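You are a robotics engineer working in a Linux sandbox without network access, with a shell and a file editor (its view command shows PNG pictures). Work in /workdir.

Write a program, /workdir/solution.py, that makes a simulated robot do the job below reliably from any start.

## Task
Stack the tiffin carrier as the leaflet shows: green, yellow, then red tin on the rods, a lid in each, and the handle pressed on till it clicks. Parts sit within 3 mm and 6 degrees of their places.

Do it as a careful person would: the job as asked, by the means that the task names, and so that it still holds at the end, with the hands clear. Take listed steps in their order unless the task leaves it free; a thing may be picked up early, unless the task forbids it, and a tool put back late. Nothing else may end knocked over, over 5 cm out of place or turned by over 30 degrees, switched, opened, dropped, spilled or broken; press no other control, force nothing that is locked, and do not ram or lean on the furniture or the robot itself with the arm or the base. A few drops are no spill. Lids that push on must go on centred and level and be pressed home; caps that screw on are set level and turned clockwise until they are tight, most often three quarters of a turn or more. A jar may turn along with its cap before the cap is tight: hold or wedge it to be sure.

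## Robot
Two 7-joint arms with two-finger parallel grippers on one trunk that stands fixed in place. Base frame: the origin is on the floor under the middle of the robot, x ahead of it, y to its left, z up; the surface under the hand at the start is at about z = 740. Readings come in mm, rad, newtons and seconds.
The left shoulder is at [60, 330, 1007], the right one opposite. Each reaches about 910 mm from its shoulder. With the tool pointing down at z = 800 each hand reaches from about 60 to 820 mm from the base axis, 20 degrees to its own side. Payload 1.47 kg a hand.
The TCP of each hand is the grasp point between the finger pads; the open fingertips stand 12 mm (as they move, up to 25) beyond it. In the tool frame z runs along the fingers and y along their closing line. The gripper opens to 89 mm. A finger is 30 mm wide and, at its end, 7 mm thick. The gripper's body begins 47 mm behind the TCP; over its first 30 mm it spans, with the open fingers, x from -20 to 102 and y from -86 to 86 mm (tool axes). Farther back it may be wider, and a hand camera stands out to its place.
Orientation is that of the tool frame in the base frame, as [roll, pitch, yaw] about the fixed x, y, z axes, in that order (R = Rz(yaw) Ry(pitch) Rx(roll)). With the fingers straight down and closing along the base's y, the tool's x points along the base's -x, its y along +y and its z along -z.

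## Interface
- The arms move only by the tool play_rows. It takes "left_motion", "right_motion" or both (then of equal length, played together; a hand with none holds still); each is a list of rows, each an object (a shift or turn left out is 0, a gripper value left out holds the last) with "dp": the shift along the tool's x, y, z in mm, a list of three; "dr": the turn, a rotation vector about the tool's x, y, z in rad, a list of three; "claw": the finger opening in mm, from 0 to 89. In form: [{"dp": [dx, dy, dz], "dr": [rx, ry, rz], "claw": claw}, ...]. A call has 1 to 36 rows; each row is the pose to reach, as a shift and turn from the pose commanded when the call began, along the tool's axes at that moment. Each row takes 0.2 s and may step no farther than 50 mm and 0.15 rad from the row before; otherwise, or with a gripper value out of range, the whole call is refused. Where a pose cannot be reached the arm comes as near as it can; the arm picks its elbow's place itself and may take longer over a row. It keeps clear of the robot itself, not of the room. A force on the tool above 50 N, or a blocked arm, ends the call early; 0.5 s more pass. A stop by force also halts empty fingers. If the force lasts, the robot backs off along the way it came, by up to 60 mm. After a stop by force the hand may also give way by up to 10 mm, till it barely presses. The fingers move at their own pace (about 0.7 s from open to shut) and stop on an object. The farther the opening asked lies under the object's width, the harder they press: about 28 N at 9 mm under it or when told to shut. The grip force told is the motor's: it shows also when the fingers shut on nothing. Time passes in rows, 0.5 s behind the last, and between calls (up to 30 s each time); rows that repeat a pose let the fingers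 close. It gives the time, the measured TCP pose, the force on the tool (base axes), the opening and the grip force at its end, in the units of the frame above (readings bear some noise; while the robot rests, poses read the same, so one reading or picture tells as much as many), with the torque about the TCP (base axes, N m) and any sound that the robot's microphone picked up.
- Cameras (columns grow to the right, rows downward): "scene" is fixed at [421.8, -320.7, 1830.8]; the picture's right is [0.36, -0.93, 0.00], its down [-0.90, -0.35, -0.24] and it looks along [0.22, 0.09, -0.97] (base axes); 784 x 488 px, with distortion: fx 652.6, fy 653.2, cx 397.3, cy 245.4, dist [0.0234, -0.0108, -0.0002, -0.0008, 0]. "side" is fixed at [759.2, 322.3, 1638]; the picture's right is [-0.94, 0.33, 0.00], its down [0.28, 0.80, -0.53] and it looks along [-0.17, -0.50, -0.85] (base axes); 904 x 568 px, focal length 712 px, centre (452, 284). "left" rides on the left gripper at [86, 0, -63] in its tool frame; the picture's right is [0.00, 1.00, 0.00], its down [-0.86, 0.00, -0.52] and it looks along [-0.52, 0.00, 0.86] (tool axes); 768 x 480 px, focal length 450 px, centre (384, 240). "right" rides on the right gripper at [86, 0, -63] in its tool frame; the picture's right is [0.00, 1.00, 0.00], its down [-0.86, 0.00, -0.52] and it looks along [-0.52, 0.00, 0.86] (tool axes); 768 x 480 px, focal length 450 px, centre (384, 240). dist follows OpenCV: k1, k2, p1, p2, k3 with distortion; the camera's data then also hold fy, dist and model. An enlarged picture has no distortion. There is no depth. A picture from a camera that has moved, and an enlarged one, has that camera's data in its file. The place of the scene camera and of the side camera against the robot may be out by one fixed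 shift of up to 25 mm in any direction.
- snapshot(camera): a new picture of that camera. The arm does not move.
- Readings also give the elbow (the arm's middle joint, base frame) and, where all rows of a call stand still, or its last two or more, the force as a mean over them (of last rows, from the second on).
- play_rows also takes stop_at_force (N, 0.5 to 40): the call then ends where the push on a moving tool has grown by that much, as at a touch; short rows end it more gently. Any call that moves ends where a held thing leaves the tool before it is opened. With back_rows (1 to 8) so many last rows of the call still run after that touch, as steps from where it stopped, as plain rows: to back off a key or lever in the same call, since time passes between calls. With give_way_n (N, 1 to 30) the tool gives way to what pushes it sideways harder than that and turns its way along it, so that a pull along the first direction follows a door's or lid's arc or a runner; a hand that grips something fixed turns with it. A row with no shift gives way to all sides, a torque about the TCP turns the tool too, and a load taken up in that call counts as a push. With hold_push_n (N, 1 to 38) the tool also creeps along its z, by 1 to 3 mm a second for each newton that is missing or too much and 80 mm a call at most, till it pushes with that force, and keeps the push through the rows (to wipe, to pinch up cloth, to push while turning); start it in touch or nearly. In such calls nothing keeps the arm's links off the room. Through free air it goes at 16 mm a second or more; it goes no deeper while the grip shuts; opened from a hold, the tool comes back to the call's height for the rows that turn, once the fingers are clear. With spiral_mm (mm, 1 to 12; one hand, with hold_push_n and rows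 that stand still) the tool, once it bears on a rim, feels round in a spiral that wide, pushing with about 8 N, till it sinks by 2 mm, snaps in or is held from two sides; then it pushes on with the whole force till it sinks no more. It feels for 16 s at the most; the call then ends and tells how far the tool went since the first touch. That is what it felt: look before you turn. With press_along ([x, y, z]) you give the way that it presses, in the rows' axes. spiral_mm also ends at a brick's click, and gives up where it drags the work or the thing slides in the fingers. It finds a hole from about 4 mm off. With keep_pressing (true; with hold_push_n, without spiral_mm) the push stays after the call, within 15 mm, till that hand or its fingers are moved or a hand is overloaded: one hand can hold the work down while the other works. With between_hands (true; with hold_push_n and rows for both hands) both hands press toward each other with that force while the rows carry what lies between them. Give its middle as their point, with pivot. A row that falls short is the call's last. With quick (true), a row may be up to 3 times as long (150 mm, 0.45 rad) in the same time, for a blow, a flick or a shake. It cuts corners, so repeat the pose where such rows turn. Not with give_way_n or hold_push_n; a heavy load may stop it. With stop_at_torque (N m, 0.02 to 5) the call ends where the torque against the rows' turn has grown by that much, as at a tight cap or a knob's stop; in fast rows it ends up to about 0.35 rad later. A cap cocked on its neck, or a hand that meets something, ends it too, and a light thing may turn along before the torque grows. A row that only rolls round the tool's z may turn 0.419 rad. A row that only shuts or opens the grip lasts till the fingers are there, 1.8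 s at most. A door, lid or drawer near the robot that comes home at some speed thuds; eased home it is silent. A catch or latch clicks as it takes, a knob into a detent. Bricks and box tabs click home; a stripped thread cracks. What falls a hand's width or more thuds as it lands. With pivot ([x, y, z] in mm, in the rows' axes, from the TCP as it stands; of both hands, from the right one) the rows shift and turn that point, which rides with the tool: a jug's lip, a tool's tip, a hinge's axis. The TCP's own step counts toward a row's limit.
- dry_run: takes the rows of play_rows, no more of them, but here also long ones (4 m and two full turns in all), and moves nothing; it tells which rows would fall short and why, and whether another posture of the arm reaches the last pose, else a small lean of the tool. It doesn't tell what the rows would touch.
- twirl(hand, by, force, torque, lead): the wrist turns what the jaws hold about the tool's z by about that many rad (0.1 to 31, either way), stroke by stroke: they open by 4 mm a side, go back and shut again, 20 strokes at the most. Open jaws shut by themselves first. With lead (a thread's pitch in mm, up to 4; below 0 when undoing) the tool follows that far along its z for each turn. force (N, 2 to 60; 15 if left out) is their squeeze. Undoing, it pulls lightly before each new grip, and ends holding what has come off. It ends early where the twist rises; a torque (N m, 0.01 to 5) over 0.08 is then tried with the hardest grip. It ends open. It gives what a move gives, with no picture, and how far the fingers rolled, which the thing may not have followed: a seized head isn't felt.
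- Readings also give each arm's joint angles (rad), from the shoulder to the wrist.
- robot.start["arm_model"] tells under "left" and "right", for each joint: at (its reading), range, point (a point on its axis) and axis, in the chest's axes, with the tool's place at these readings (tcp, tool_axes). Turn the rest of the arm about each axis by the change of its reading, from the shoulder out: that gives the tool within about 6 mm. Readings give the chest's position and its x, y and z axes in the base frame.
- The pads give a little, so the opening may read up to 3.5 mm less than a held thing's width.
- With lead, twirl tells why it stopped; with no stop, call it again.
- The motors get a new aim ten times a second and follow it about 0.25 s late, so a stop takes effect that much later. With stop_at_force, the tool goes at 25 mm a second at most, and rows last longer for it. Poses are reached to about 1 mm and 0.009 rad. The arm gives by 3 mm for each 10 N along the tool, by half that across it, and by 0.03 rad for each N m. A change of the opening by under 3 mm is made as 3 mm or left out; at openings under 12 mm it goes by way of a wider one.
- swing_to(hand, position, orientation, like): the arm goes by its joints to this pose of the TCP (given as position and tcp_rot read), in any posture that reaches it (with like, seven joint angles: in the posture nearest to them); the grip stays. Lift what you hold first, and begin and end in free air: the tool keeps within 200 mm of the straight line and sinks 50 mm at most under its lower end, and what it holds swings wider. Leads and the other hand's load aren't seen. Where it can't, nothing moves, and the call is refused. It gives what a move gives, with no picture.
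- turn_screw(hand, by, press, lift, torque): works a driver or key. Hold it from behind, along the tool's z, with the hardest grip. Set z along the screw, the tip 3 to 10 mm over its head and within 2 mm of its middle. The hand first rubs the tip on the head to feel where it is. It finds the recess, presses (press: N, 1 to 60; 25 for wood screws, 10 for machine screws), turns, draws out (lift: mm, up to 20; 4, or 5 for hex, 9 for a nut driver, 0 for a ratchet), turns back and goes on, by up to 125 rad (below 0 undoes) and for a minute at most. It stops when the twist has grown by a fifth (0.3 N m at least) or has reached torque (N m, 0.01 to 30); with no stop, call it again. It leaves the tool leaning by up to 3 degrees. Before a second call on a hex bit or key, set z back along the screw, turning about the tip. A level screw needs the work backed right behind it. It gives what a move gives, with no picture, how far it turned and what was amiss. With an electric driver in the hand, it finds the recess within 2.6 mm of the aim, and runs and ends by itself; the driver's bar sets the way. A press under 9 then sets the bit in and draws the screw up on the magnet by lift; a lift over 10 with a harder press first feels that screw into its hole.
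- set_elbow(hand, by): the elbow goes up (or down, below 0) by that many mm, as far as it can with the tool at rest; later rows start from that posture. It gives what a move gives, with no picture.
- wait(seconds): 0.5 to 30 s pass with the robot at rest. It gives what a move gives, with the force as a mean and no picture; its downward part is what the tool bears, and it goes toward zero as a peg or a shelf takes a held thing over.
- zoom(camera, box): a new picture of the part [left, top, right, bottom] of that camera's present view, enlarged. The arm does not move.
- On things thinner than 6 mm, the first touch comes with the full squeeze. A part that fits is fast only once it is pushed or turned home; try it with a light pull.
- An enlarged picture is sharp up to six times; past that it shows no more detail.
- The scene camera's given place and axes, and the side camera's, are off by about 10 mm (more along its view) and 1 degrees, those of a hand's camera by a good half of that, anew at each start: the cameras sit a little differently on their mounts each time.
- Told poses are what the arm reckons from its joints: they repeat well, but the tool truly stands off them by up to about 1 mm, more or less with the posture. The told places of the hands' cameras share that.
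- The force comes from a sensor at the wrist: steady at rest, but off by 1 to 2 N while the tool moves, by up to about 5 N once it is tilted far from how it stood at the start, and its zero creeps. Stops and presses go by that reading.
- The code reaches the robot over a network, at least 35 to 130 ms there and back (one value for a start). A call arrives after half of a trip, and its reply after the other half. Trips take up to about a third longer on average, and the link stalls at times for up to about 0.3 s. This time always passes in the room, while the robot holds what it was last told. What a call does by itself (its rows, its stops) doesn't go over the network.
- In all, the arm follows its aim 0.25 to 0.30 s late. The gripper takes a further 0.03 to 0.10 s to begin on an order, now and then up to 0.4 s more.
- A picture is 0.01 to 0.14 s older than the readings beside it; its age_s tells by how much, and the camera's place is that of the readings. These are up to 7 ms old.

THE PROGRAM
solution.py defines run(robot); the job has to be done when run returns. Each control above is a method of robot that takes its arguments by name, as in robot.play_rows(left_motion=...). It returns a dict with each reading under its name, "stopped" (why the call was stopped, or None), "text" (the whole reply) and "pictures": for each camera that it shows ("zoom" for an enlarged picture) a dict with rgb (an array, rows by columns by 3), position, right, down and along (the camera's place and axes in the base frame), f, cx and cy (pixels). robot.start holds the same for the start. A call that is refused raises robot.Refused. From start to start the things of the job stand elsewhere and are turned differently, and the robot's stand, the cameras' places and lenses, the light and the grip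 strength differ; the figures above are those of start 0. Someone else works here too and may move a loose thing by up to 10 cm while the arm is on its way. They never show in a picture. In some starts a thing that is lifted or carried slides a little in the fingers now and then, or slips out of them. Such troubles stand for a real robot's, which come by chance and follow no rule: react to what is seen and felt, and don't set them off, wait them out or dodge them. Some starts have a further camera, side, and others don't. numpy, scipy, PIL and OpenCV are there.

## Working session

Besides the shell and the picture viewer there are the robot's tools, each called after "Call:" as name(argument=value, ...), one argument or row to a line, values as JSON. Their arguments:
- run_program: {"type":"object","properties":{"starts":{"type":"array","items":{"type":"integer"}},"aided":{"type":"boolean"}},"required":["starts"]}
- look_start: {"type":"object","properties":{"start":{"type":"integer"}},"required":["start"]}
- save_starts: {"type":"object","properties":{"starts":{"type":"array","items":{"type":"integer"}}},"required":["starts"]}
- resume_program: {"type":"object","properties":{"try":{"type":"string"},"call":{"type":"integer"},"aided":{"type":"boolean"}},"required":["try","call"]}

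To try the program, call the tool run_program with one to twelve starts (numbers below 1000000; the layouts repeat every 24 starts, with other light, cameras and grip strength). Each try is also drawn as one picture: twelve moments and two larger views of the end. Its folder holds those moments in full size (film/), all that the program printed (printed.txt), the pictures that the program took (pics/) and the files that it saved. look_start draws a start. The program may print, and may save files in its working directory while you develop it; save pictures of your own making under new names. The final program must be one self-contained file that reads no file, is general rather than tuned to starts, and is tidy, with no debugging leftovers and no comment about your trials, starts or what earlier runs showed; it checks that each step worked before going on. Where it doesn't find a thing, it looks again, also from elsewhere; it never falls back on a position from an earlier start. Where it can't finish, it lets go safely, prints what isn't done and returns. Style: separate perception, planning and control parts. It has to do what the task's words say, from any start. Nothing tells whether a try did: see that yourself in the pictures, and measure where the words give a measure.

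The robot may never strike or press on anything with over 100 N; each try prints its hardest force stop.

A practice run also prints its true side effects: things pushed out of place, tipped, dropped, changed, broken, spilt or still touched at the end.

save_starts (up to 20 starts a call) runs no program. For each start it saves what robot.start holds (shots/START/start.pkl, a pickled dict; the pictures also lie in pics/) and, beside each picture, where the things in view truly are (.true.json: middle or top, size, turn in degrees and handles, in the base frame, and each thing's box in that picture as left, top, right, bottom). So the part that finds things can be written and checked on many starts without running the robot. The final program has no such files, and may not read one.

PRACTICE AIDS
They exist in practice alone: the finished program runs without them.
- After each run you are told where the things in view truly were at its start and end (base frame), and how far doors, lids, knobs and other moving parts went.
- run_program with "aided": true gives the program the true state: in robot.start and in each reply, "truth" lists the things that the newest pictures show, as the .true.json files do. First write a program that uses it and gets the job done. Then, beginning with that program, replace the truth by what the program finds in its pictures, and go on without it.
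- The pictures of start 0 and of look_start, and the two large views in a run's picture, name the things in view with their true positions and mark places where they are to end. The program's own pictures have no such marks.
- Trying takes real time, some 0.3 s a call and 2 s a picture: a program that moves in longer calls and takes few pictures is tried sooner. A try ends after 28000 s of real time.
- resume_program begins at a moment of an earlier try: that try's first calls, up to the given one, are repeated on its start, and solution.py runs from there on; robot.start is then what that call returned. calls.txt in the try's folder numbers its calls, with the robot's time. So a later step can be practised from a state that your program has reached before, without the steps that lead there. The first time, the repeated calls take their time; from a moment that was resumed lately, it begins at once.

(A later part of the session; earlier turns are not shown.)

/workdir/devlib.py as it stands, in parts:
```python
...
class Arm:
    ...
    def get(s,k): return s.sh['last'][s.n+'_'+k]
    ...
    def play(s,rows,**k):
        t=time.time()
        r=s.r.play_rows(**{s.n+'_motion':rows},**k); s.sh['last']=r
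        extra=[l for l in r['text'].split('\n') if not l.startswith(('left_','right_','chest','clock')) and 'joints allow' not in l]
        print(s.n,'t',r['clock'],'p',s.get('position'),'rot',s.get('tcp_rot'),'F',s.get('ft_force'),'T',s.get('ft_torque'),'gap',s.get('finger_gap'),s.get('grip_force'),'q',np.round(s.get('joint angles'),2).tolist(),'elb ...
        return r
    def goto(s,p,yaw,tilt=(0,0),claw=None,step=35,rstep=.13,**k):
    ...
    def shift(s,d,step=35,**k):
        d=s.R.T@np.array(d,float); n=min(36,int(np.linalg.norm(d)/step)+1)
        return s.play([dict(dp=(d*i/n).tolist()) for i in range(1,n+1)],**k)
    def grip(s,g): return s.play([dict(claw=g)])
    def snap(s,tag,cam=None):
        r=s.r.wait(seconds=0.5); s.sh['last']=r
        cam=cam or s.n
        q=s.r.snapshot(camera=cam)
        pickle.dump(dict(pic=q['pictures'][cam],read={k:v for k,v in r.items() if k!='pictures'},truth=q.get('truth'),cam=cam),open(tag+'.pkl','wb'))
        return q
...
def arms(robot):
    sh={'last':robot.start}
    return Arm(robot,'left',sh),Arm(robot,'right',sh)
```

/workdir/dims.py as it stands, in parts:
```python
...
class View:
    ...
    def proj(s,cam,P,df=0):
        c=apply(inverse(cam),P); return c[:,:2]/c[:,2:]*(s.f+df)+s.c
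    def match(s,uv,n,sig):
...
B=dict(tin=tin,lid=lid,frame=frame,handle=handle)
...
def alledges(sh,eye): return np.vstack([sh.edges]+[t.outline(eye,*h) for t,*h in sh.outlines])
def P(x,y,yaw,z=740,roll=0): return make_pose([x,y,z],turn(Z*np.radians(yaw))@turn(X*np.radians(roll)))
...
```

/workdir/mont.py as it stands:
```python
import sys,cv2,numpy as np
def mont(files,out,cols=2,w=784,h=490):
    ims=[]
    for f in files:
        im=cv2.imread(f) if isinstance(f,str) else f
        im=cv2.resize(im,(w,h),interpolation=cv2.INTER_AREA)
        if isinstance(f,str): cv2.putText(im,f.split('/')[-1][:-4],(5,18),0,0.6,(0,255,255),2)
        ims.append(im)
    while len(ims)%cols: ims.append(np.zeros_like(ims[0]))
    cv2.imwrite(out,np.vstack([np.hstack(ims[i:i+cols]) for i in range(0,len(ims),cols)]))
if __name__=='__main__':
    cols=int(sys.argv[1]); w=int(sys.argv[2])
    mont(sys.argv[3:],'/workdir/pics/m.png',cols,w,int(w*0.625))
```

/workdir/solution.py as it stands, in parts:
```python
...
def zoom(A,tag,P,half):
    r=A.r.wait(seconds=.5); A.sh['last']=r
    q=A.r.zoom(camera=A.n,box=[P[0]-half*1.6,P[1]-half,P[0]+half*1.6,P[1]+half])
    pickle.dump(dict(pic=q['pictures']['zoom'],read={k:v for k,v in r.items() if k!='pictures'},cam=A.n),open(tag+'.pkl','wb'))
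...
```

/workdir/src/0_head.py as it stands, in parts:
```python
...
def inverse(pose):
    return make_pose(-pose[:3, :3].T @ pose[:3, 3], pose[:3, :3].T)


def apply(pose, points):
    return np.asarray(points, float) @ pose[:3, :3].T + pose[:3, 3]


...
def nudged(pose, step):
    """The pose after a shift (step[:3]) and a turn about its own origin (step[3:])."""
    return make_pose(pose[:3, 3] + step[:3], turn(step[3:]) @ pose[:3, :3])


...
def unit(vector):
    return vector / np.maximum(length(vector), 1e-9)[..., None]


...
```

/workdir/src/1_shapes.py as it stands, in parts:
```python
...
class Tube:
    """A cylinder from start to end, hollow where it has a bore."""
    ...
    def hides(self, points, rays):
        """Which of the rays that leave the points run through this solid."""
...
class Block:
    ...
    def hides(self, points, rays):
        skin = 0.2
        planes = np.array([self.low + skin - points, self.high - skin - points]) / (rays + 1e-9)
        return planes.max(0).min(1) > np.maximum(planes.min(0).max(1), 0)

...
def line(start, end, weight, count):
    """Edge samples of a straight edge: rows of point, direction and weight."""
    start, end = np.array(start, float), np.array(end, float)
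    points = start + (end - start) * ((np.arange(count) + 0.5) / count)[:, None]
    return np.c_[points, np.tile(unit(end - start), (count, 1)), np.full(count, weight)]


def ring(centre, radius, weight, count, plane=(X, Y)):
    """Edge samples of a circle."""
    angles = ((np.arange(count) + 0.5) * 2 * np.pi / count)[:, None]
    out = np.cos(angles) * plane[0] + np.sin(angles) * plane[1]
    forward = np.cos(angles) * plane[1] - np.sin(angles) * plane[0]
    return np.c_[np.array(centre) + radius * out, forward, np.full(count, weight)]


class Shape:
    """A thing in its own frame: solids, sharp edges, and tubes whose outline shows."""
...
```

Call:
run_program(
  starts=[0],
  aided=true,
)

```text
start 0: the program ran to its end; ended at 67 s after 45 calls; force stops 0; side effects: none; picture: runs/005_start0/film.png
truly, at the start (base frame, mm): tiffin frame middle [567.0, -147.0, 827.0], turned 6.0 degrees; green tin middle [442.0, -379.0, 764.0], turned 65.0 degrees; tin lid middle [669.0, 89.0, 748.0], turned -75.0 degrees; yellow tin middle [529.0, 29.0, 764.0], turned 85.0 degrees; tin lid middle [701.0, -405.0, 748.0], turned -1.0 degrees; red tin middle [830.0, -571.0, 764.0], turned 104.0 degrees; tin lid middle [747.0, -100.0, 748.0], turned -110.0 degrees; tiffin handle middle [739.0, -223.0, 750.0], turned -169.0 degrees
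truly, at the end (base frame, mm): tiffin frame middle [567.0, -147.0, 827.0], turned 6.0 degrees; green tin middle [442.0, -379.0, 764.0], turned 65.0 degrees; tin lid middle [669.0, 89.0, 748.0], turned -75.0 degrees; yellow tin middle [529.0, 29.0, 764.0], turned 85.0 degrees; tin lid middle [701.0, -405.0, 748.0], turned -1.0 degrees; red tin middle [830.0, -571.0, 764.0], turned 104.0 degrees; tin lid middle [747.0, -100.0, 748.0], turned -110.0 degrees; tiffin handle middle [739.0, -223.0, 750.0], turned -169.0 degrees
.0] T [0.01, -0.01, -0.01] gap 16.8 0.0 q [0.91, -0.34, -0.36, 2.18, -0.12, 1.29, -0.18] elb [43.0, -382.0, 1300.0] [] 1.1s
right t 25.1 p [400.0, -150.4, 1030.4] rot [-3.14, 0.0, 1.574] F [0.0, 0.2, 0.2] T [-0.02, 0.01, 0.01] gap 16.8 0.1 q [1.04, -0.36, -0.48, 2.18, -0.17, 1.3, -0.94] elb [51.0, -394.0, 1297.0] [] 1.1s
right t 30.7 p [400.2, -150.0, 1029.6] rot [3.14, -0.002, -0.791] F [-0.1, 0.1, 0.1] T [-0.02, -0.01, 0.0] gap 16.8 0.1 q [0.66, -0.32, -0.15, 2.18, -0.05, 1.28, 1.32] elb [31.0, -363.0, 1301.0] [] 2.4s
right t 33.9 p [399.5, -150.1, 1030.0] rot [-3.14, 0.002, -1.576] F [-0.2, 0.1, -0.2] T [0.01, -0.02, 0.0] gap 16.8 0.0 q [0.58, -0.32, -0.08, 2.18, -0.03, 1.28, 2.09] elb [26.0, -357.0, 1301.0] [] 1.2s
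right t 36.4 p [400.5, -149.5, 1029.8] rot [-3.14, 0.002, -1.566] F [-0.1, -0.1, 0.1] T [0.02, -0.02, 0.0] gap 29.6 0.0 q [0.58, -0.32, -0.09, 2.18, -0.03, 1.27, 2.08] elb [28.0, -357.0, 1302.0] [] 0.7s
right t 40.7 p [399.2, -400.6, 1000.1] rot [3.14, -0.002, 0.0] F [0.1, -0.4, 0.5] T [0.06, 0.01, -0.01] gap 88.8 0.1 q [0.65, -0.6, -0.7, 2.35, -0.39, 1.3, 0.16] elb [-25.0, -438.0, 1271.0] [] 1.8s
left t 43.7 p [449.4, 329.5, 1000.0] rot [3.14, 0.002, 1.049] F [-0.3, -0.2, 0.4] T [0.03, -0.03, 0.0] gap 88.8 0.2 q [-0.18, -0.29, 0.16, 2.24, 0.05, 1.19, 1.0] elb [27.0, 315.0, 1302.0] [] 1.6s
left t 46.6 p [649.2, 208.2, 832.3] rot [3.142, 0.7, 1.744] F [-0.1, -0.2, 0.2] T [0.06, 0.0, 0.02] gap 88.8 0.1 q [-0.2, 0.57, 0.25, 1.8, 0.8, 0.83, 1.18] elb [260.0, 358.0, 1226.0] [] 2.0s
left t 50.6 p [699.9, 173.2, 865.8] rot [3.138, 0.396, 1.227] F [-0.1, -0.5, 0.3] T [0.09, -0.01, 0.0] gap 88.8 0.1 q [0.02, 0.85, 0.15, 1.13, 0.29, 1.27, 1.26] elb [314.0, 316.0, 1162.0] [] 1.5s
left t 53.6 p [667.5, 83.5, 895.3] rot [-3.141, -0.293, 1.22] F [-0.3, -1.2, 0.4] T [0.16, -0.01, 0.0] gap 88.8 0.1 q [0.55, 0.75, -0.1, 1.18, -0.23, 1.25, 1.77] elb [267.0, 210.0, 1185.0] [] 1.2s
left t 56.4 p [530.8, 37.4, 974.9] rot [3.142, -0.302, 1.22] F [-0.5, -0.1, 0.0] T [0.02, -0.05, -0.01] gap 88.8 0.1 q [0.73, 0.35, -0.07, 1.57, -0.27, 1.33, 1.96] elb [174.0, 232.0, 1264.0] [] 1.0s
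left t 60.7 p [623.0, 108.5, 934.4] rot [3.142, 0.297, 0.7] F [-0.2, -0.1, 0.9] T [0.04, -0.05, 0.01] gap 88.8 0.0 q [0.26, 0.64, 0.04, 1.23, 0.23, 1.44, 0.94] elb [270.0, 273.0, 1210.0] [] 1.9s
left t 64.9 p [500.7, 185.4, 867.5] rot [-3.138, 0.701, 1.747] F [-0.2, -0.6, 0.5] T [0.12, 0.0, 0.03] gap 88.8 0.1 q [0.09, 0.08, -0.0, 2.36, 1.04, 0.81, 1.03] elb [137.0, 324.0, 1295.0] [] 1.7s
```

```bash
cd /workdir; grep -v -e '^left_' -e '^right_' -e '^chest' runs/005_start0/printed.txt | head -12 | cut -c1-330; grep elbow: runs/005_start0/printed.txt; cat > grid.py <<'E'
from dims import *
ims=[]
for n in ('g0','g45','g90','g-45','g-90','g30_-90'):
    d=pickle.load(open(f'runs/005_start0/{n}.pkl','rb')); v=View(d['pic']); p=np.array(d['read']['right_position'])
    im=(255*(v.rgb[:,:,::-1]/255)**.6).astype(np.uint8)
    ims.append(cv2.resize(im[0:400,184:584],(520,520)))
    print(n,v.told[:3,3]-p, v.proj(v.told,np.array([p,p+[0,0,100],p+[50,0,100]]))*1.3-[184*1.3,0])
cv2.imwrite('pics/m.png',np.vstack([np.hstack(ims[:3]),np.hstack(ims[3:])]))
E
python3 grid.py; python3 -c "
from mont import *; import glob
mont(sorted(glob.glob('runs/005_start0/pics/*zoom.png')),'pics/m2.png',3,520,325)"
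```

```text
left t 5.6 p [399.9, 250.0, 1050.0] rot [-3.14, 0.004, 0.002] F [-0.3, -0.1, 0.3] T [0.02, -0.03, 0.0] gap 88.8 0.1 q [0.05, -0.44, 0.15, 2.22, 0.06, 1.36, 0.17] elb [-19.0, 326.0, 1294.0] [] 3.2s
clock: 6.5
left hand out of reach, approached as far as the arm can: row 1
right t 12.1 p [400.8, -149.8, 949.7] rot [3.136, 0.0, 0.0] F [0.0, -0.5, -0.1] T [0.06, -0.01, -0.01] gap 16.8 0.2 q [0.78, -0.27, -0.28, 2.36, -0.09, 1.04, 0.56] elb [49.0, -361.0, 1303.0] [] 2.8s
clock: 13.0
right hand out of reach, approached as far as the arm can: row 1
left t 17.6 p [400.3, 130.5, 1010.7] rot [3.14, 1.03, 1.571] F [0.3, -0.5, 0.5] T [0.1, 0.05, -0.05] gap 88.8 0.1 q [-0.06, -0.35, 0.08, 2.52, 1.14, 1.28, 1.04] elb [8.0, 322.0, 1300.0] [] 2.4s
right t 18.8 p [399.8, -150.8, 1029.8] rot [-3.137, -0.003, -0.005] F [-0.1, 0.0, -0.1] T [0.01, -0.01, -0.01] gap 16.8 0.0 q [0.77, -0.34, -0.25, 2.19, -0.08, 1.27, 0.56] elb [34.0, -373.0, 1300.0] [] 1.1s
right t 21.9 p [400.3, -150.1, 1030.0] rot [-3.14, 0.002, 0.784] F [0.0, 0.0, 0.0] T [0.01, -0.01, -0.01] gap 16.8 0.0 q [0.91, -0.34, -0.36, 2.18, -0.12, 1.29, -0.18] elb [43.0, -382.0, 1300.0] [] 1.1s
right t 25.1 p [400.0, -150.4, 1030.4] rot [-3.14, 0.0, 1.574] F [0.0, 0.2, 0.2] T [-0.02, 0.01, 0.01] gap 16.8 0.1 q [1.04, -0.36, -0.48, 2.18, -0.17, 1.3, -0.94] elb [51.0, -394.0, 1297.0] [] 1.1s
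right t 30.7 p [400.2, -150.0, 1029.6] rot [3.14, -0.002, -0.791] F [-0.1, 0.1, 0.1] T [-0.02, -0.01, 0.0] gap 16.8 0.1 q [0.66, -0.32, -0.15, 2.18, -0.05, 1.28, 1.32] elb [31.0, -363.0, 1301.0] [] 2.4s
right t 33.9 p [399.5, -150.1, 1030.0] rot [-3.14, 0.002, -1.576] F [-0.2, 0.1, -0.2] T [0.01, -0.02, 0.0] gap 16.8 0.0 q [0.58, -0.32, -0.08, 2.18, -0.03, 1.28, 2.09] elb [26.0, -357.0, 1301.0] [] 1.2s
left_elbow: [-19.1, 326.0, 1294.0]
right_elbow: [63.0, -451.1, 1279.0]
left_elbow: [-19.1, 326.0, 1294.0]
right_elbow: [48.8, -360.9, 1302.9]
g0 [  1.4 381.2 -60.6] [[257.107 404.525]
 [257.046 557.921]
 [333.738 557.949]]
g45 [  1.3 380.1 -60.9] [[257.196 405.256]
 [257.134 559.096]
 [334.047 559.12 ]]
g90 [  1.4 380.3 -60.9] [[257.102 405.207]
 [257.04  558.966]
 [333.914 558.993]]
g-45 [  1.2 380.3 -60.4] [[257.41  404.438]
 [257.348 558.197]
 [334.222 558.225]]
g-90 [  2.  380.2 -60.7] [[256.183 404.923]
 [256.129 558.723]
 [333.023 558.747]]
g30_-90 [  0.9 379.7 -60.6] [[257.868 404.893]
 [257.807 558.895]
 [334.802 558.923]]
```

View /workdir/pics/m.png

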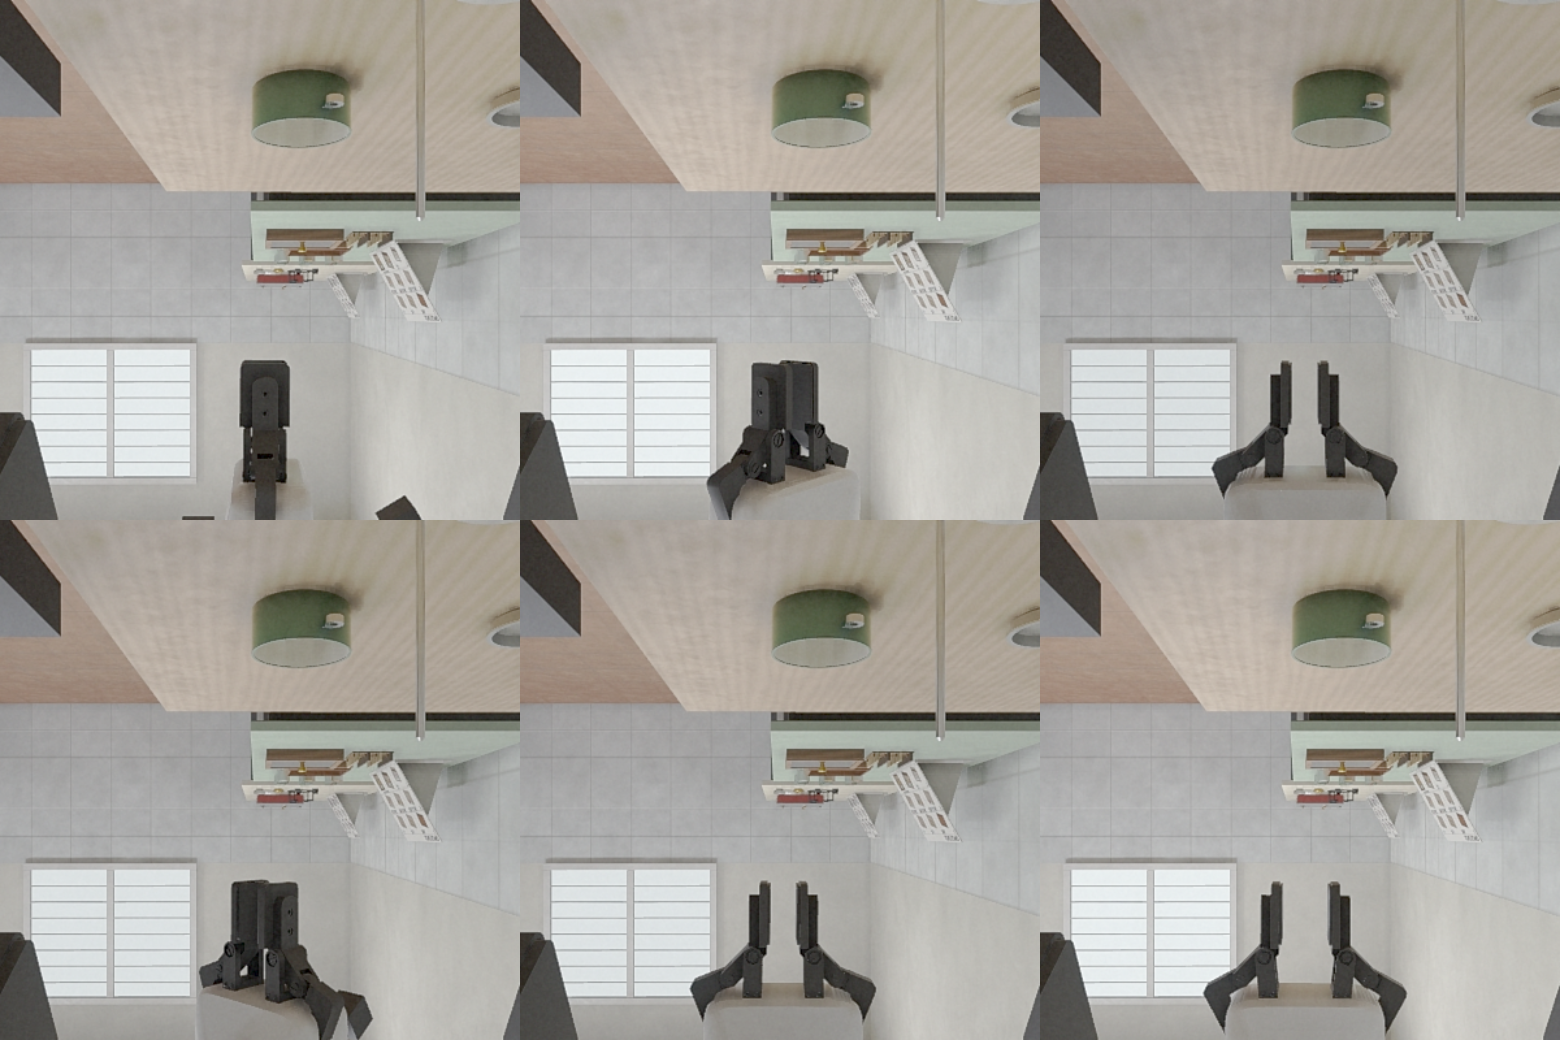

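View /workdir/pics/m2.png

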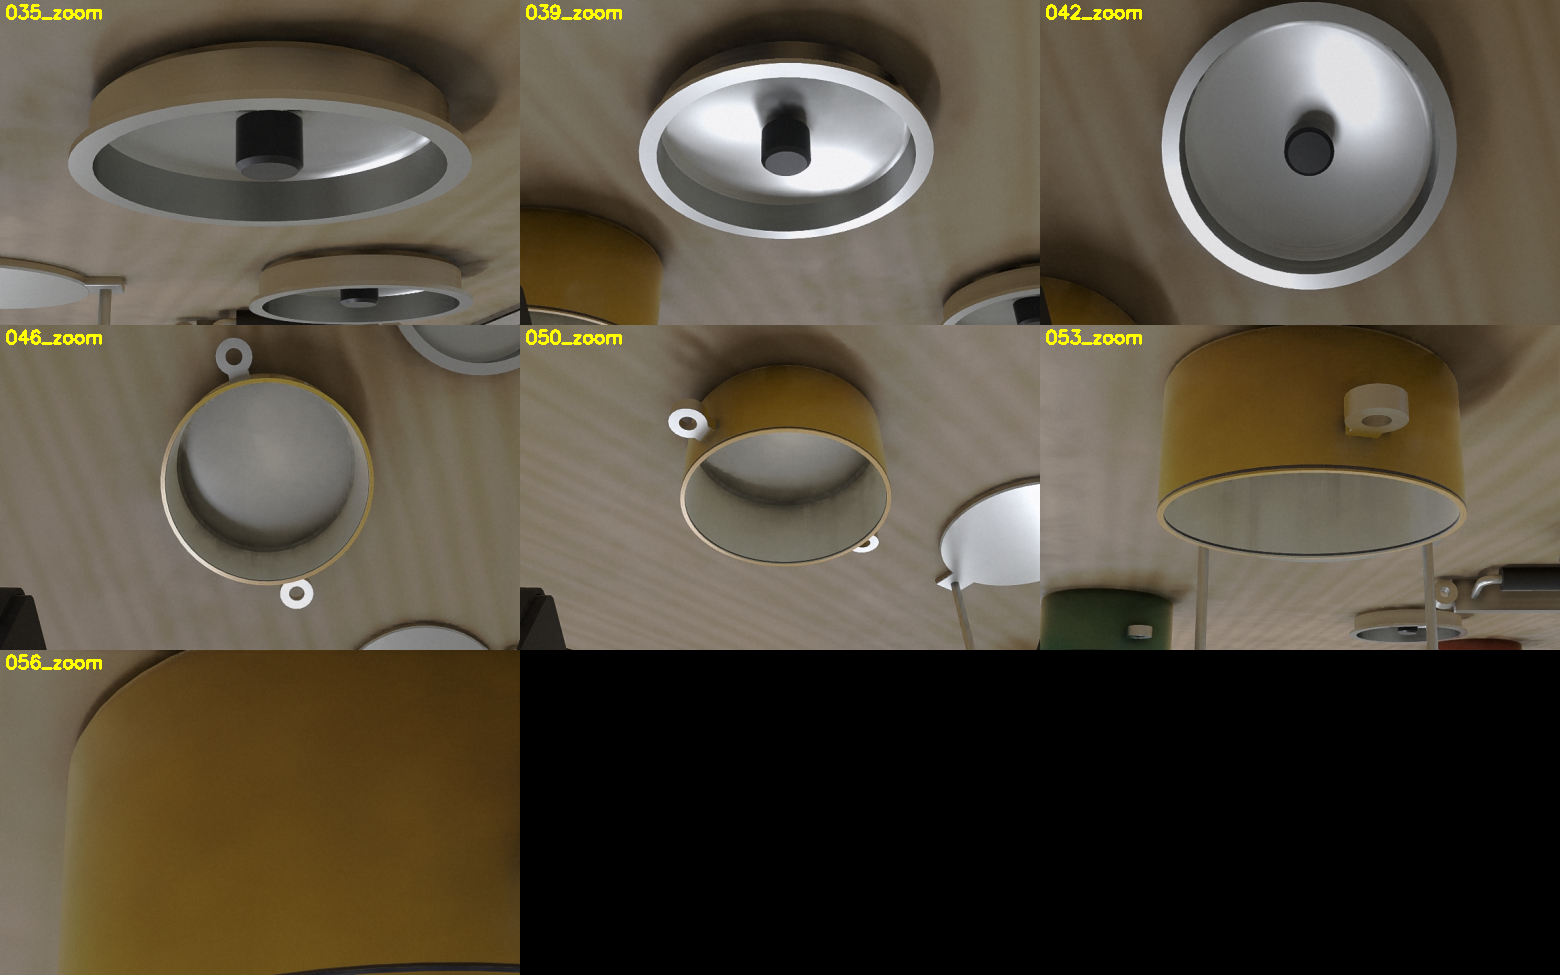

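```bash
cd /workdir; cat > grid.py <<'E'
from dims import *
ims=[]
for n in ('g0','g45','g90','g-90'):
    d=pickle.load(open(f'runs/005_start0/{n}.pkl','rb')); v=View(d['pic']); p=np.array(d['read']['right_position'])+[5,0,-4]
    xs,zs=np.meshgrid(np.arange(-110,110,1/3.5),np.arange(150,-35,-1/3.5))
    uv=v.proj(v.told,p+np.c_[xs.ravel(),0*xs.ravel(),zs.ravel()]).reshape(*xs.shape,2).astype(np.float32)
    im=cv2.remap((255*(v.rgb[:,:,::-1]/255)**.8).astype(np.uint8),uv,None,cv2.INTER_CUBIC)
    for x in range(-100,101,20): cv2.line(im,(int((x+110)*3.5),0),(int((x+110)*3.5),700),(255,0,0),1); cv2.putText(im,str(x),(int((x+110)*3.5),640),0,.4,(0,0,255))
    for z in range(-20,141,20): cv2.line(im,(0,int((150-z)*3.5)),(800,int((150-z)*3.5)),(255,0,0),1); cv2.putText(im,str(z),(0,int((150-z)*3.5)),0,.4,(0,0,255))
    ims.append(im)
cv2.imwrite('pics/m.png',np.vstack([np.hstack(ims[:2]),np.hstack(ims[2:])]))
E
python3 grid.py
cat > dims2.py <<'E'
from dims import *
def tin(d):
    w=Tube([0,0,0],[0,0,48],d['rw'],d['ri']); S=[w,Tube([0,0,0],[0,0,2],d['rw'])]
    E=[ring([0,0,48],d['ro'],1,90),ring([0,0,48],d['ri'],1,90),ring([0,0,d['zb']],d['rw'],1,60),ring([0,0,d['zf']],d['ri'],.3,60)]; O=[(w,1,10)]
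    for s in (-1,1):
        x=s*d['ex']; S.append(Tube([x,0,d['ez0']],[x,0,d['ez']],d['er'],d['eh']))
        E+=[ring([x,0,d['ez']],d['er'],1,24),ring([x,0,d['ez']],d['eh'],1,16),ring([x,0,d['ez0']],d['er'],1,24)]
    return Shape(S,E,O)
B['tin']=tin
D=dict(tin=dict(ro=52,rw=51.5,ri=49.6,zb=1.5,zf=3,ex=63.5,ez=37,ez0=29,er=9,eh=4),lid=dict(ro=52,ri=46,zl=15.3,rp=48.5,zf=2.5,kz=15,kr=8.8))
for kind,pose0,fix in (('lid',P(669,89,0),'ro'),('tin',P(529,29,85),'ex')):
    V=[View(pickle.load(open(f'runs/005_start0/{kind}{k}.pkl','rb'))['pic']) for k in range(3)]
    poses=[pose0.copy() for v in V]; keys=[k for k in D[kind] if k!=fix]
    for it,sig in enumerate([25,25,20,15,10,10,7,7,5,5,3,3,2,2,2,1.5,1.5,1.5,1.2,1.2,1,1,1,1]):
        N=18+len(keys); A=np.zeros((N,N)); b=np.zeros(N); res=[]
        for oi,(v,pose) in enumerate(zip(V,poses)):
            cam=v.told; eye=apply(inverse(pose),cam[:3,3]); sh=B[kind](D[kind])
            e=alledges(sh,eye); vis=~sh.hides(e[:,:3],eye); e=e[vis]
            uv=v.proj(cam,apply(pose,e[:,:3])); t=unit(v.proj(cam,apply(pose,e[:,:3]+.1*e[:,3:6]))-uv); n=t[:,::-1]*[1,-1]
            d,w=v.match(uv,n,sig); w=w*e[:,6]; J=np.zeros((len(e),N)); h=1e-4
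            f=lambda u:((u-uv)*n).sum(1)/h
            for j in range(6): J[:,6*oi+j]=f(v.proj(cam,apply(nudged(pose,np.eye(6)[j]*h),e[:,:3])))
            if it>11:
                for j,nm in enumerate(keys): J[:,18+j]=f(v.proj(cam,apply(pose,alledges(B[kind]({**D[kind],nm:D[kind][nm]+h}),eye)[vis,:3])))
            A+=J.T@(J*w[:,None]); b+=J.T@(w*d); res.append(w.sum()/e[:,6].sum())
        x=np.linalg.solve(A+np.diag(np.r_[([1e-2]*3+[100 if it>6 else 1e7]*3)*3,[.3]*len(keys)]),b)
        poses=[nudged(p,x[6*i:6*i+6]) for i,p in enumerate(poses)]
        for j,nm in enumerate(keys): D[kind][nm]+=x[18+j]
    print(kind,{a:round(float(b),2) for a,b in D[kind].items()},np.round(res,2))
    for p in poses: print(p[:3,3],np.degrees(Rotation.from_matrix(p[:3,:3]).as_euler('xyz')))
E
python3 dims2.py
```

```text
lid {'ro': 52.0, 'ri': 45.88, 'zl': 14.98, 'rp': 48.33, 'zf': 1.98, 'kz': 14.51, 'kr': 8.95} [0.69 0.72 0.49]
[673.437  89.724 734.548] [-0.071  0.115  0.134]
[673.846  88.891 734.831] [ 0.021  0.267 -0.009]
[673.729  94.047 732.65 ] [8.485 2.833 0.146]
tin {'ro': 52.04, 'rw': 51.89, 'ri': 49.82, 'zb': 2.3, 'zf': 5.36, 'ex': 63.5, 'ez': 36.97, 'ez0': 29.91, 'er': 8.82, 'eh': 4.08} [0.75 0.73 0.68]
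[534.26   32.167 737.05 ] [ 0.39   0.002 84.596]
[532.735  27.348 735.1  ] [ 0.352 -0.127 84.516]
[533.068  30.412 734.222] [ 0.269 -0.421 84.367]
```

View /workdir/pics/m.png

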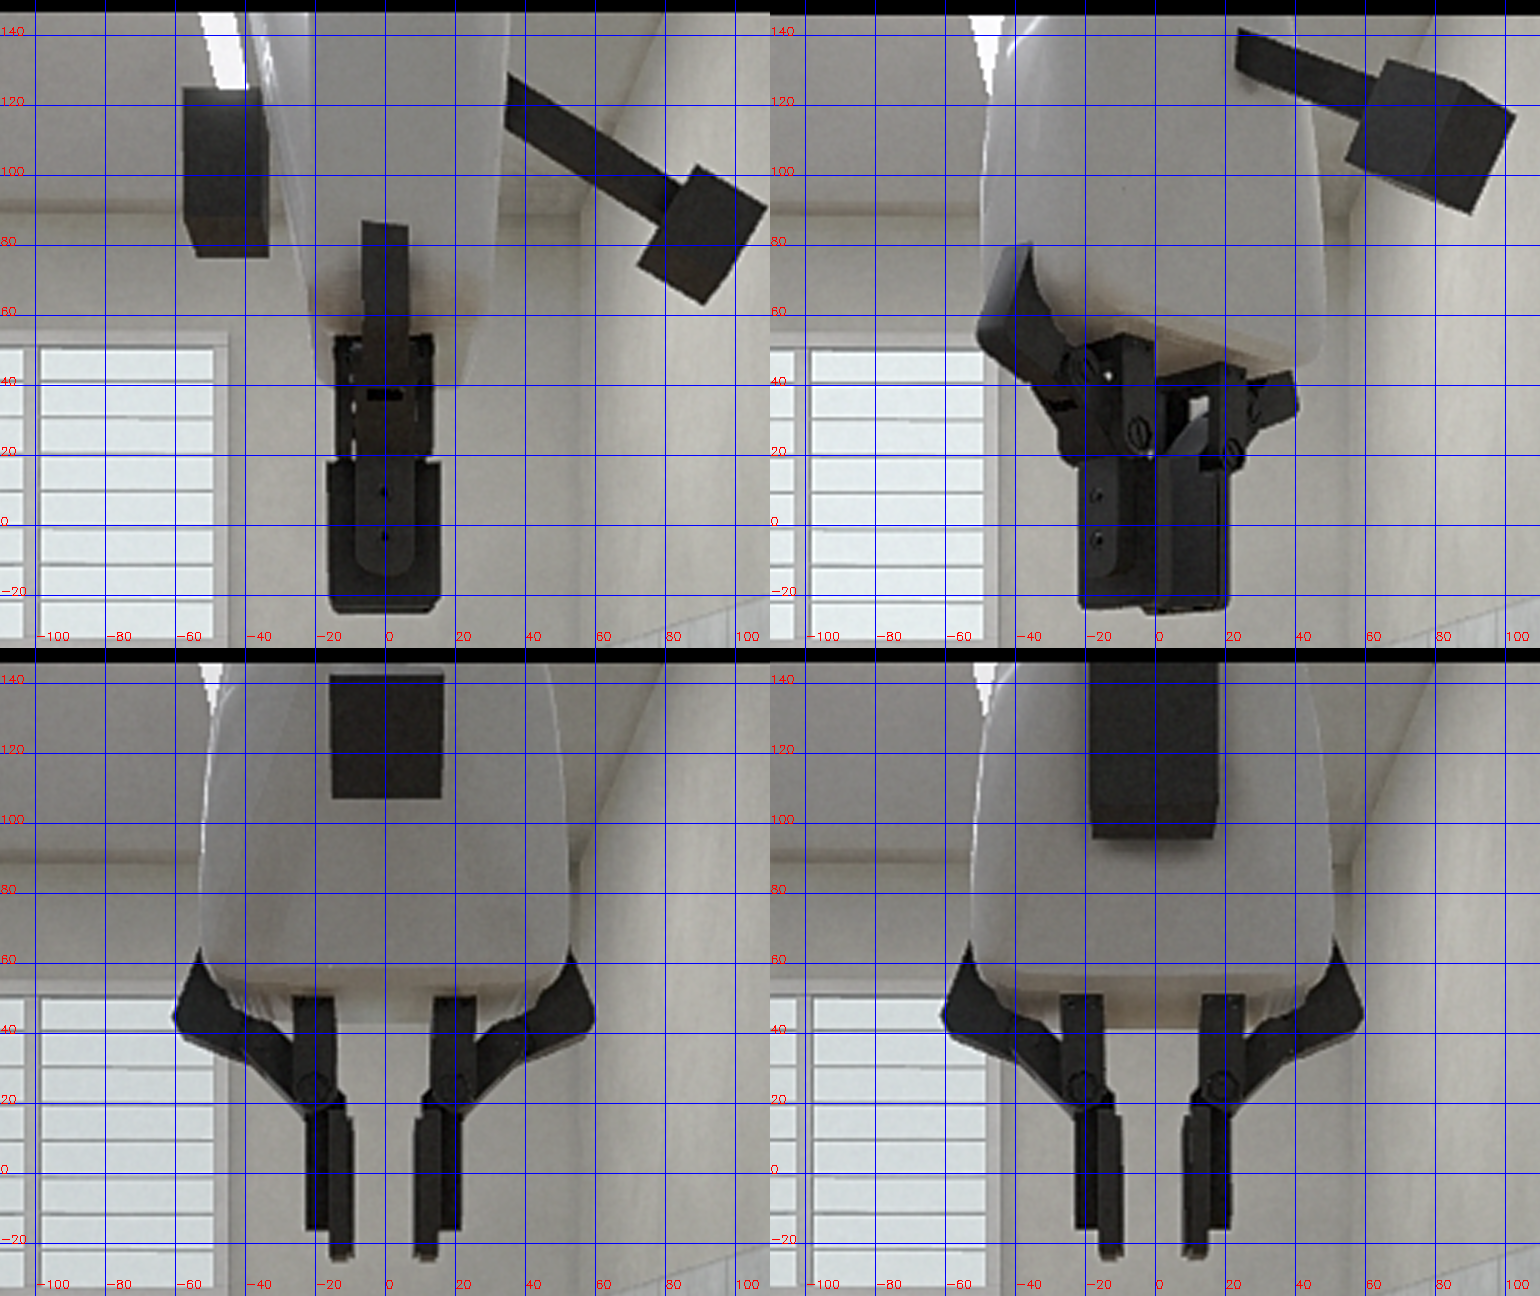

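```bash
cd /workdir; cat >> devlib.py <<'E'
d=np.radians
def things(A):
    q=A.r.snapshot(camera='side'); return q['truth']
def find(T,name,near=None):
    c=[t for t in T if t['name']==name]
    if near is not None: c.sort(key=lambda t:np.hypot(*(np.array(t['centre'][:2])-near[:2])))
    return c[0] if c else None
def show(T,*names):
    for t in T:
        if t['name'] in names: print('   TRUTH',t['name'],t['centre'],t['yaw'],t['tilt'],t['foot_top_z'])
def exact(A,p,yaw,tilt=(0,0),**k):
    A.goto(p,yaw,tilt,**k); return A.goto(p,yaw,tilt)
def hd(a): return np.array([np.cos(a),np.sin(a),0])
E
python3 - <<'E'
s=open('/workdir/devlib.py').read()
s=s.replace("'q',np.round(s.get('joint angles'),2).tolist(),'elb',np.round(s.get('elbow')).tolist(),extra,'%.1fs'%(time.time()-t))","extra or '')")
open('/workdir/devlib.py','w').write(s)
E
cat > solution.py <<'E'
import sys; sys.path.insert(0,'/workdir')
from devlib import *
F=np.array([566.5,-147.3,0]); FY=d(6.4)
def tin(A,c,yaw,side,fyaw,base,tag):
    p=np.array([*c,0])+51*hd(yaw+side*np.pi/2)
    A.goto(p+[0,0,960],yaw,claw=24); exact(A,p+[0,0,825],yaw); A.snap(tag+'_pre')
    A.shift([0,0,-32],stop_at_force=8); A.grip(0); A.snap(tag+'_grip')
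    A.shift([0,0,30]); A.snap(tag+'_lift'); show(things(A),tag+' tin')
    A.shift([0,0,160])
    q=F+51*hd(fyaw+side*np.pi/2)
    A.goto(q+[0,0,983],fyaw); exact(A,q+[0,0,914+4+23.5],fyaw); A.snap(tag+'_hover'); show(things(A),tag+' tin','tiffin frame')
    A.shift([0,0,-20],step=4,stop_at_force=5); A.snap(tag+'_on')
    A.shift([0,0,base+53-4-A.p[2]],step=5,stop_at_force=5); A.snap(tag+'_down'); show(things(A),tag+' tin','tiffin frame')
    A.grip(20); A.shift([0,0,960-A.p[2]]); A.snap(tag+'_after'); show(things(A),tag+' tin','tiffin frame')
def lid(A,c,yaw,fyaw,rim,tag):
    p=np.array([*c,0])
    A.goto(p+[0,0,960],yaw,claw=36); exact(A,p+[0,0,800],yaw); A.snap(tag+'_pre')
    A.shift([0,0,-40],step=3,stop_at_force=4); A.shift([0,0,3]); A.grip(0); A.snap(tag+'_grip')
    A.shift([0,0,30]); A.snap(tag+'_lift'); show(things(A),'tin lid')
    A.shift([0,0,160]); A.goto(F+[0,0,960],fyaw); exact(A,F+[0,0,rim+5+29],fyaw); A.snap(tag+'_hover')
    A.shift([0,0,-25],step=3,stop_at_force=5); A.snap(tag+'_down')
    A.grip(28); A.shift([0,0,960-A.p[2]]); A.snap(tag+'_after'); show(things(A),'tin lid','tiffin frame','green tin','yellow tin')
def run(robot):
    L,R=arms(robot)
    L.goto([380,300,1000],0)
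    tin(R,(441.5,-379),d(65),1,FY,744,'green')
    lid(R,(701,-405),d(-30),FY+d(30),791,'lid1')
    R.goto([380,-400,1000],0)
    tin(L,(529,29),d(85-180),-1,FY,791,'yellow')
    lid(L,(669,89),d(-30),FY-d(30),838,'lid2')
    L.goto([380,300,1000],0)
E
```

```text
(no output)
```

Call:
run_program(
  starts=[0],
  aided=true,
)

```text
start 0: the program ran to its end; ended at 142 s after 123 calls; force stops 0; side effects: none; picture: runs/006_start0/film.png
truly, at the start (base frame, mm): tiffin frame middle [567.0, -147.0, 827.0], turned 6.0 degrees; green tin middle [442.0, -379.0, 764.0], turned 65.0 degrees; tin lid middle [669.0, 89.0, 748.0], turned -75.0 degrees; yellow tin middle [529.0, 29.0, 764.0], turned 85.0 degrees; tin lid middle [701.0, -405.0, 748.0], turned -1.0 degrees; red tin middle [830.0, -571.0, 764.0], turned 104.0 degrees; tin lid middle [747.0, -100.0, 748.0], turned -110.0 degrees; tiffin handle middle [739.0, -223.0, 750.0], turned -169.0 degrees
truly, at the end (base frame, mm): tiffin frame middle [565.0, -147.0, 827.0], turned 7.0 degrees; green tin middle [568.0, -185.0, 769.0], turned 12.0 degrees; tin lid middle [566.0, -144.0, 801.0], turned -70.0 degrees; yellow tin middle [557.0, -35.0, 781.0], turned 162.0 degrees; tin lid middle [562.0, -83.0, 753.0], turned 66.0 degrees; red tin middle [830.0, -571.0, 764.0], turned 104.0 degrees; tin lid middle [747.0, -100.0, 748.0], turned -110.0 degrees; tiffin handle middle [739.0, -223.0, 750.0], turned -169.0 degrees
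7.6, 960.7] rot [-3.138, 0.001, -0.531] F [0.1, -0.1, 0.3] T [0.02, 0.03, 0.0] gap 35.9 0.0 
left t 110.7 p [669.2, 89.3, 799.8] rot [3.14, -0.004, -0.521] F [-0.3, 0.3, 0.0] T [-0.04, -0.03, 0.0] gap 35.9 0.0 
left t 111.5 p [669.3, 89.2, 800.0] rot [3.14, -0.004, -0.521] F [-0.2, 0.4, 0.2] T [-0.05, -0.01, 0.0] gap 35.9 0.0 
left t 116.0 p [669.7, 88.8, 767.4] rot [3.14, -0.004, -0.521] F [-0.5, -0.1, 0.8] T [0.01, -0.09, 0.0] gap 35.9 0.1 ["stopped in row 14 (left hand): the force on the tool changed by as much as was asked; the commanded pose now lies on the row's line, as far along as the tool got"]
left t 116.8 p [669.9, 89.1, 770.5] rot [3.14, -0.004, -0.521] F [-0.5, 0.0, 0.3] T [0.0, -0.06, 0.01] gap 35.9 0.1 
left t 118.8 p [670.1, 88.9, 770.8] rot [-3.138, 0.002, -0.522] F [-0.4, 0.3, 2.1] T [-0.04, 0.03, -0.01] gap 18.1 28.3 
left t 120.8 p [668.2, 90.0, 797.4] rot [-3.14, 0.009, -0.522] F [-0.2, 0.1, -1.5] T [-0.01, 0.01, 0.01] gap 18.1 28.0 
   TRUTH tin lid [669.0, 90.0, 777.0] -75.0 0 [768.0, 786.0]
   TRUTH tin lid [564.0, -105.0, 777.0] 57.0 45 [722.0, 833.0]
   TRUTH tin lid [747.0, -100.0, 748.0] -110.0 0 [740.0, 757.0]
left t 123.8 p [669.4, 90.3, 959.8] rot [-3.138, 0.004, -0.522] F [0.2, -0.2, 0.7] T [0.02, 0.04, 0.0] gap 18.1 27.7 
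left t 126.3 p [565.2, -146.5, 960.6] rot [3.136, -0.003, -0.419] F [0.0, -0.1, -0.3] T [0.01, 0.01, 0.0] gap 18.1 27.9 
left t 127.5 p [567.9, -148.8, 873.1] rot [3.138, -0.002, -0.41] F [-0.3, 0.1, 0.2] T [-0.02, -0.05, 0.0] gap 18.1 27.9 
left t 128.7 p [566.1, -146.5, 870.7] rot [-3.133, 0.002, -0.41] F [-0.1, 0.1, -0.4] T [-0.03, 0.0, 0.01] gap 18.1 28.1 
left t 132.3 p [566.0, -146.2, 846.1] rot [-3.136, 0.002, -0.408] F [-0.4, 0.3, 0.8] T [0.01, -0.01, 0.0] gap 18.1 27.8 
left t 134.4 p [566.0, -146.1, 845.9] rot [-3.136, 0.002, -0.408] F [-0.3, 0.0, 0.3] T [0.0, -0.04, 0.0] gap 27.5 0.1 
left t 136.8 p [565.3, -144.7, 959.1] rot [-3.136, 0.0, -0.408] F [0.2, 0.0, -0.8] T [-0.03, 0.02, 0.01] gap 27.5 0.0 
   TRUTH tiffin frame [565.0, -147.0, 827.0] 7.0 0 [740.0, 914.0]
   TRUTH green tin [568.0, -185.0, 769.0] 12.0 0 [745.0, 793.0]
   TRUTH tin lid [566.0, -144.0, 801.0] -70.0 0 [793.0, 810.0]
   TRUTH yellow tin [557.0, -35.0, 781.0] 162.0 5 [750.0, 812.0]
   TRUTH tin lid [562.0, -83.0, 753.0] 66.0 5 [738.0, 768.0]
   TRUTH tin lid [747.0, -100.0, 748.0] -110.0 0 [740.0, 757.0]
left t 142.4 p [381.8, 297.4, 1002.6] rot [-3.138, 0.003, -0.002] F [-0.4, 0.0, 0.2] T [0.0, -0.05, 0.0] gap 27.5 0.1
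```

```bash
cd /workdir; head -22 runs/006_start0/printed.txt | cut -c1-260; python3 -c "
from mont import *; import glob
mont(sorted(glob.glob('runs/006_start0/pics/*right.png'))[1:7],'pics/m.png',3,520,325)"
```

```text
left t 5.6 p [379.5, 300.2, 1000.2] rot [3.138, -0.002, 0.0] F [0.1, -0.2, 0.3] T [0.03, 0.03, -0.01] gap 88.8 0.1 
right t 9.4 p [395.0, -357.1, 960.3] rot [3.14, 0.0, 1.133] F [0.0, 0.2, 0.3] T [-0.02, 0.01, 0.0] gap 23.5 0.2 
right t 10.8 p [395.5, -357.5, 825.0] rot [-3.14, 0.004, 1.134] F [0.0, 0.0, 0.0] T [-0.01, 0.0, 0.0] gap 23.5 0.1 
right t 11.6 p [395.4, -357.5, 824.9] rot [3.14, 0.001, 1.135] F [0.0, 0.1, 0.3] T [-0.01, 0.01, 0.0] gap 23.5 0.1 
right t 14.7 p [395.2, -357.2, 792.2] rot [-3.141, 0.001, 1.135] F [-0.1, 0.0, 0.1] T [0.01, -0.01, 0.01] gap 23.5 0.1 
right t 15.9 p [395.0, -357.2, 792.1] rot [3.136, -0.004, 1.134] F [-0.2, -0.3, 0.0] T [0.07, 0.07, 0.0] gap 5.2 26.9 
right t 17.9 p [395.8, -357.2, 822.8] rot [3.14, -0.003, 1.134] F [0.1, -0.2, -1.0] T [0.07, 0.07, -0.01] gap 5.2 26.5 
   TRUTH green tin [442.0, -377.0, 794.0] 66.0 0 [770.0, 818.0]
right t 20.9 p [395.5, -358.0, 983.0] rot [3.138, -0.003, 1.134] F [-0.1, 0.0, -1.1] T [0.03, 0.03, 0.0] gap 5.2 27.3 
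right t 23.5 p [559.9, -95.2, 982.8] rot [-3.14, 0.002, 0.115] F [0.0, -0.2, 0.1] T [0.03, 0.0, 0.0] gap 0.0 23.3 ['heard: thud', 'stopped in row 9 (right hand): the held thing left the tool; the commanded pose is now the measured one']
right t 24.5 p [561.2, -97.1, 941.6] rot [-3.14, 0.002, 0.117] F [-0.1, 0.1, 0.7] T [0.0, -0.03, 0.0] gap 0.0 22.3 
right t 25.3 p [560.6, -95.9, 941.2] rot [-3.14, 0.002, 0.106] F [-0.1, 0.0, 0.3] T [0.01, -0.01, 0.0] gap 0.0 22.7 
   TRUTH tiffin frame [565.0, -147.0, 827.0] 7.0 0 [740.0, 914.0]
   TRUTH green tin [568.0, -172.0, 769.0] 8.0 0 [745.0, 793.0]
right t 28.1 p [560.4, -96.2, 921.3] rot [-3.14, 0.002, 0.108] F [-0.2, -0.2, 0.2] T [0.03, -0.02, 0.0] gap 0.0 22.5 
right t 35.1 p [561.1, -96.2, 792.5] rot [-3.14, 0.002, 0.106] F [0.0, -0.1, 0.4] T [0.02, 0.0, 0.0] gap 0.0 22.9 
   TRUTH tiffin frame [565.0, -147.0, 827.0] 7.0 0 [740.0, 914.0]
   TRUTH green tin [568.0, -172.0, 769.0] 8.0 0 [745.0, 793.0]
right t 37.4 p [561.2, -96.5, 792.8] rot [3.138, 0.0, 0.107] F [0.0, 0.0, 0.3] T [0.01, 0.0, -0.01] gap 19.9 0.0 
right t 39.0 p [560.5, -97.5, 960.0] rot [3.138, 0.0, 0.108] F [0.2, 0.1, 0.0] T [-0.01, 0.03, 0.0] gap 19.9 0.1 
   TRUTH tiffin frame [565.0, -147.0, 827.0] 7.0 0 [740.0, 914.0]
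   TRUTH green tin [568.0, -172.0, 769.0] 8.0 0 [745.0, 793.0]
```

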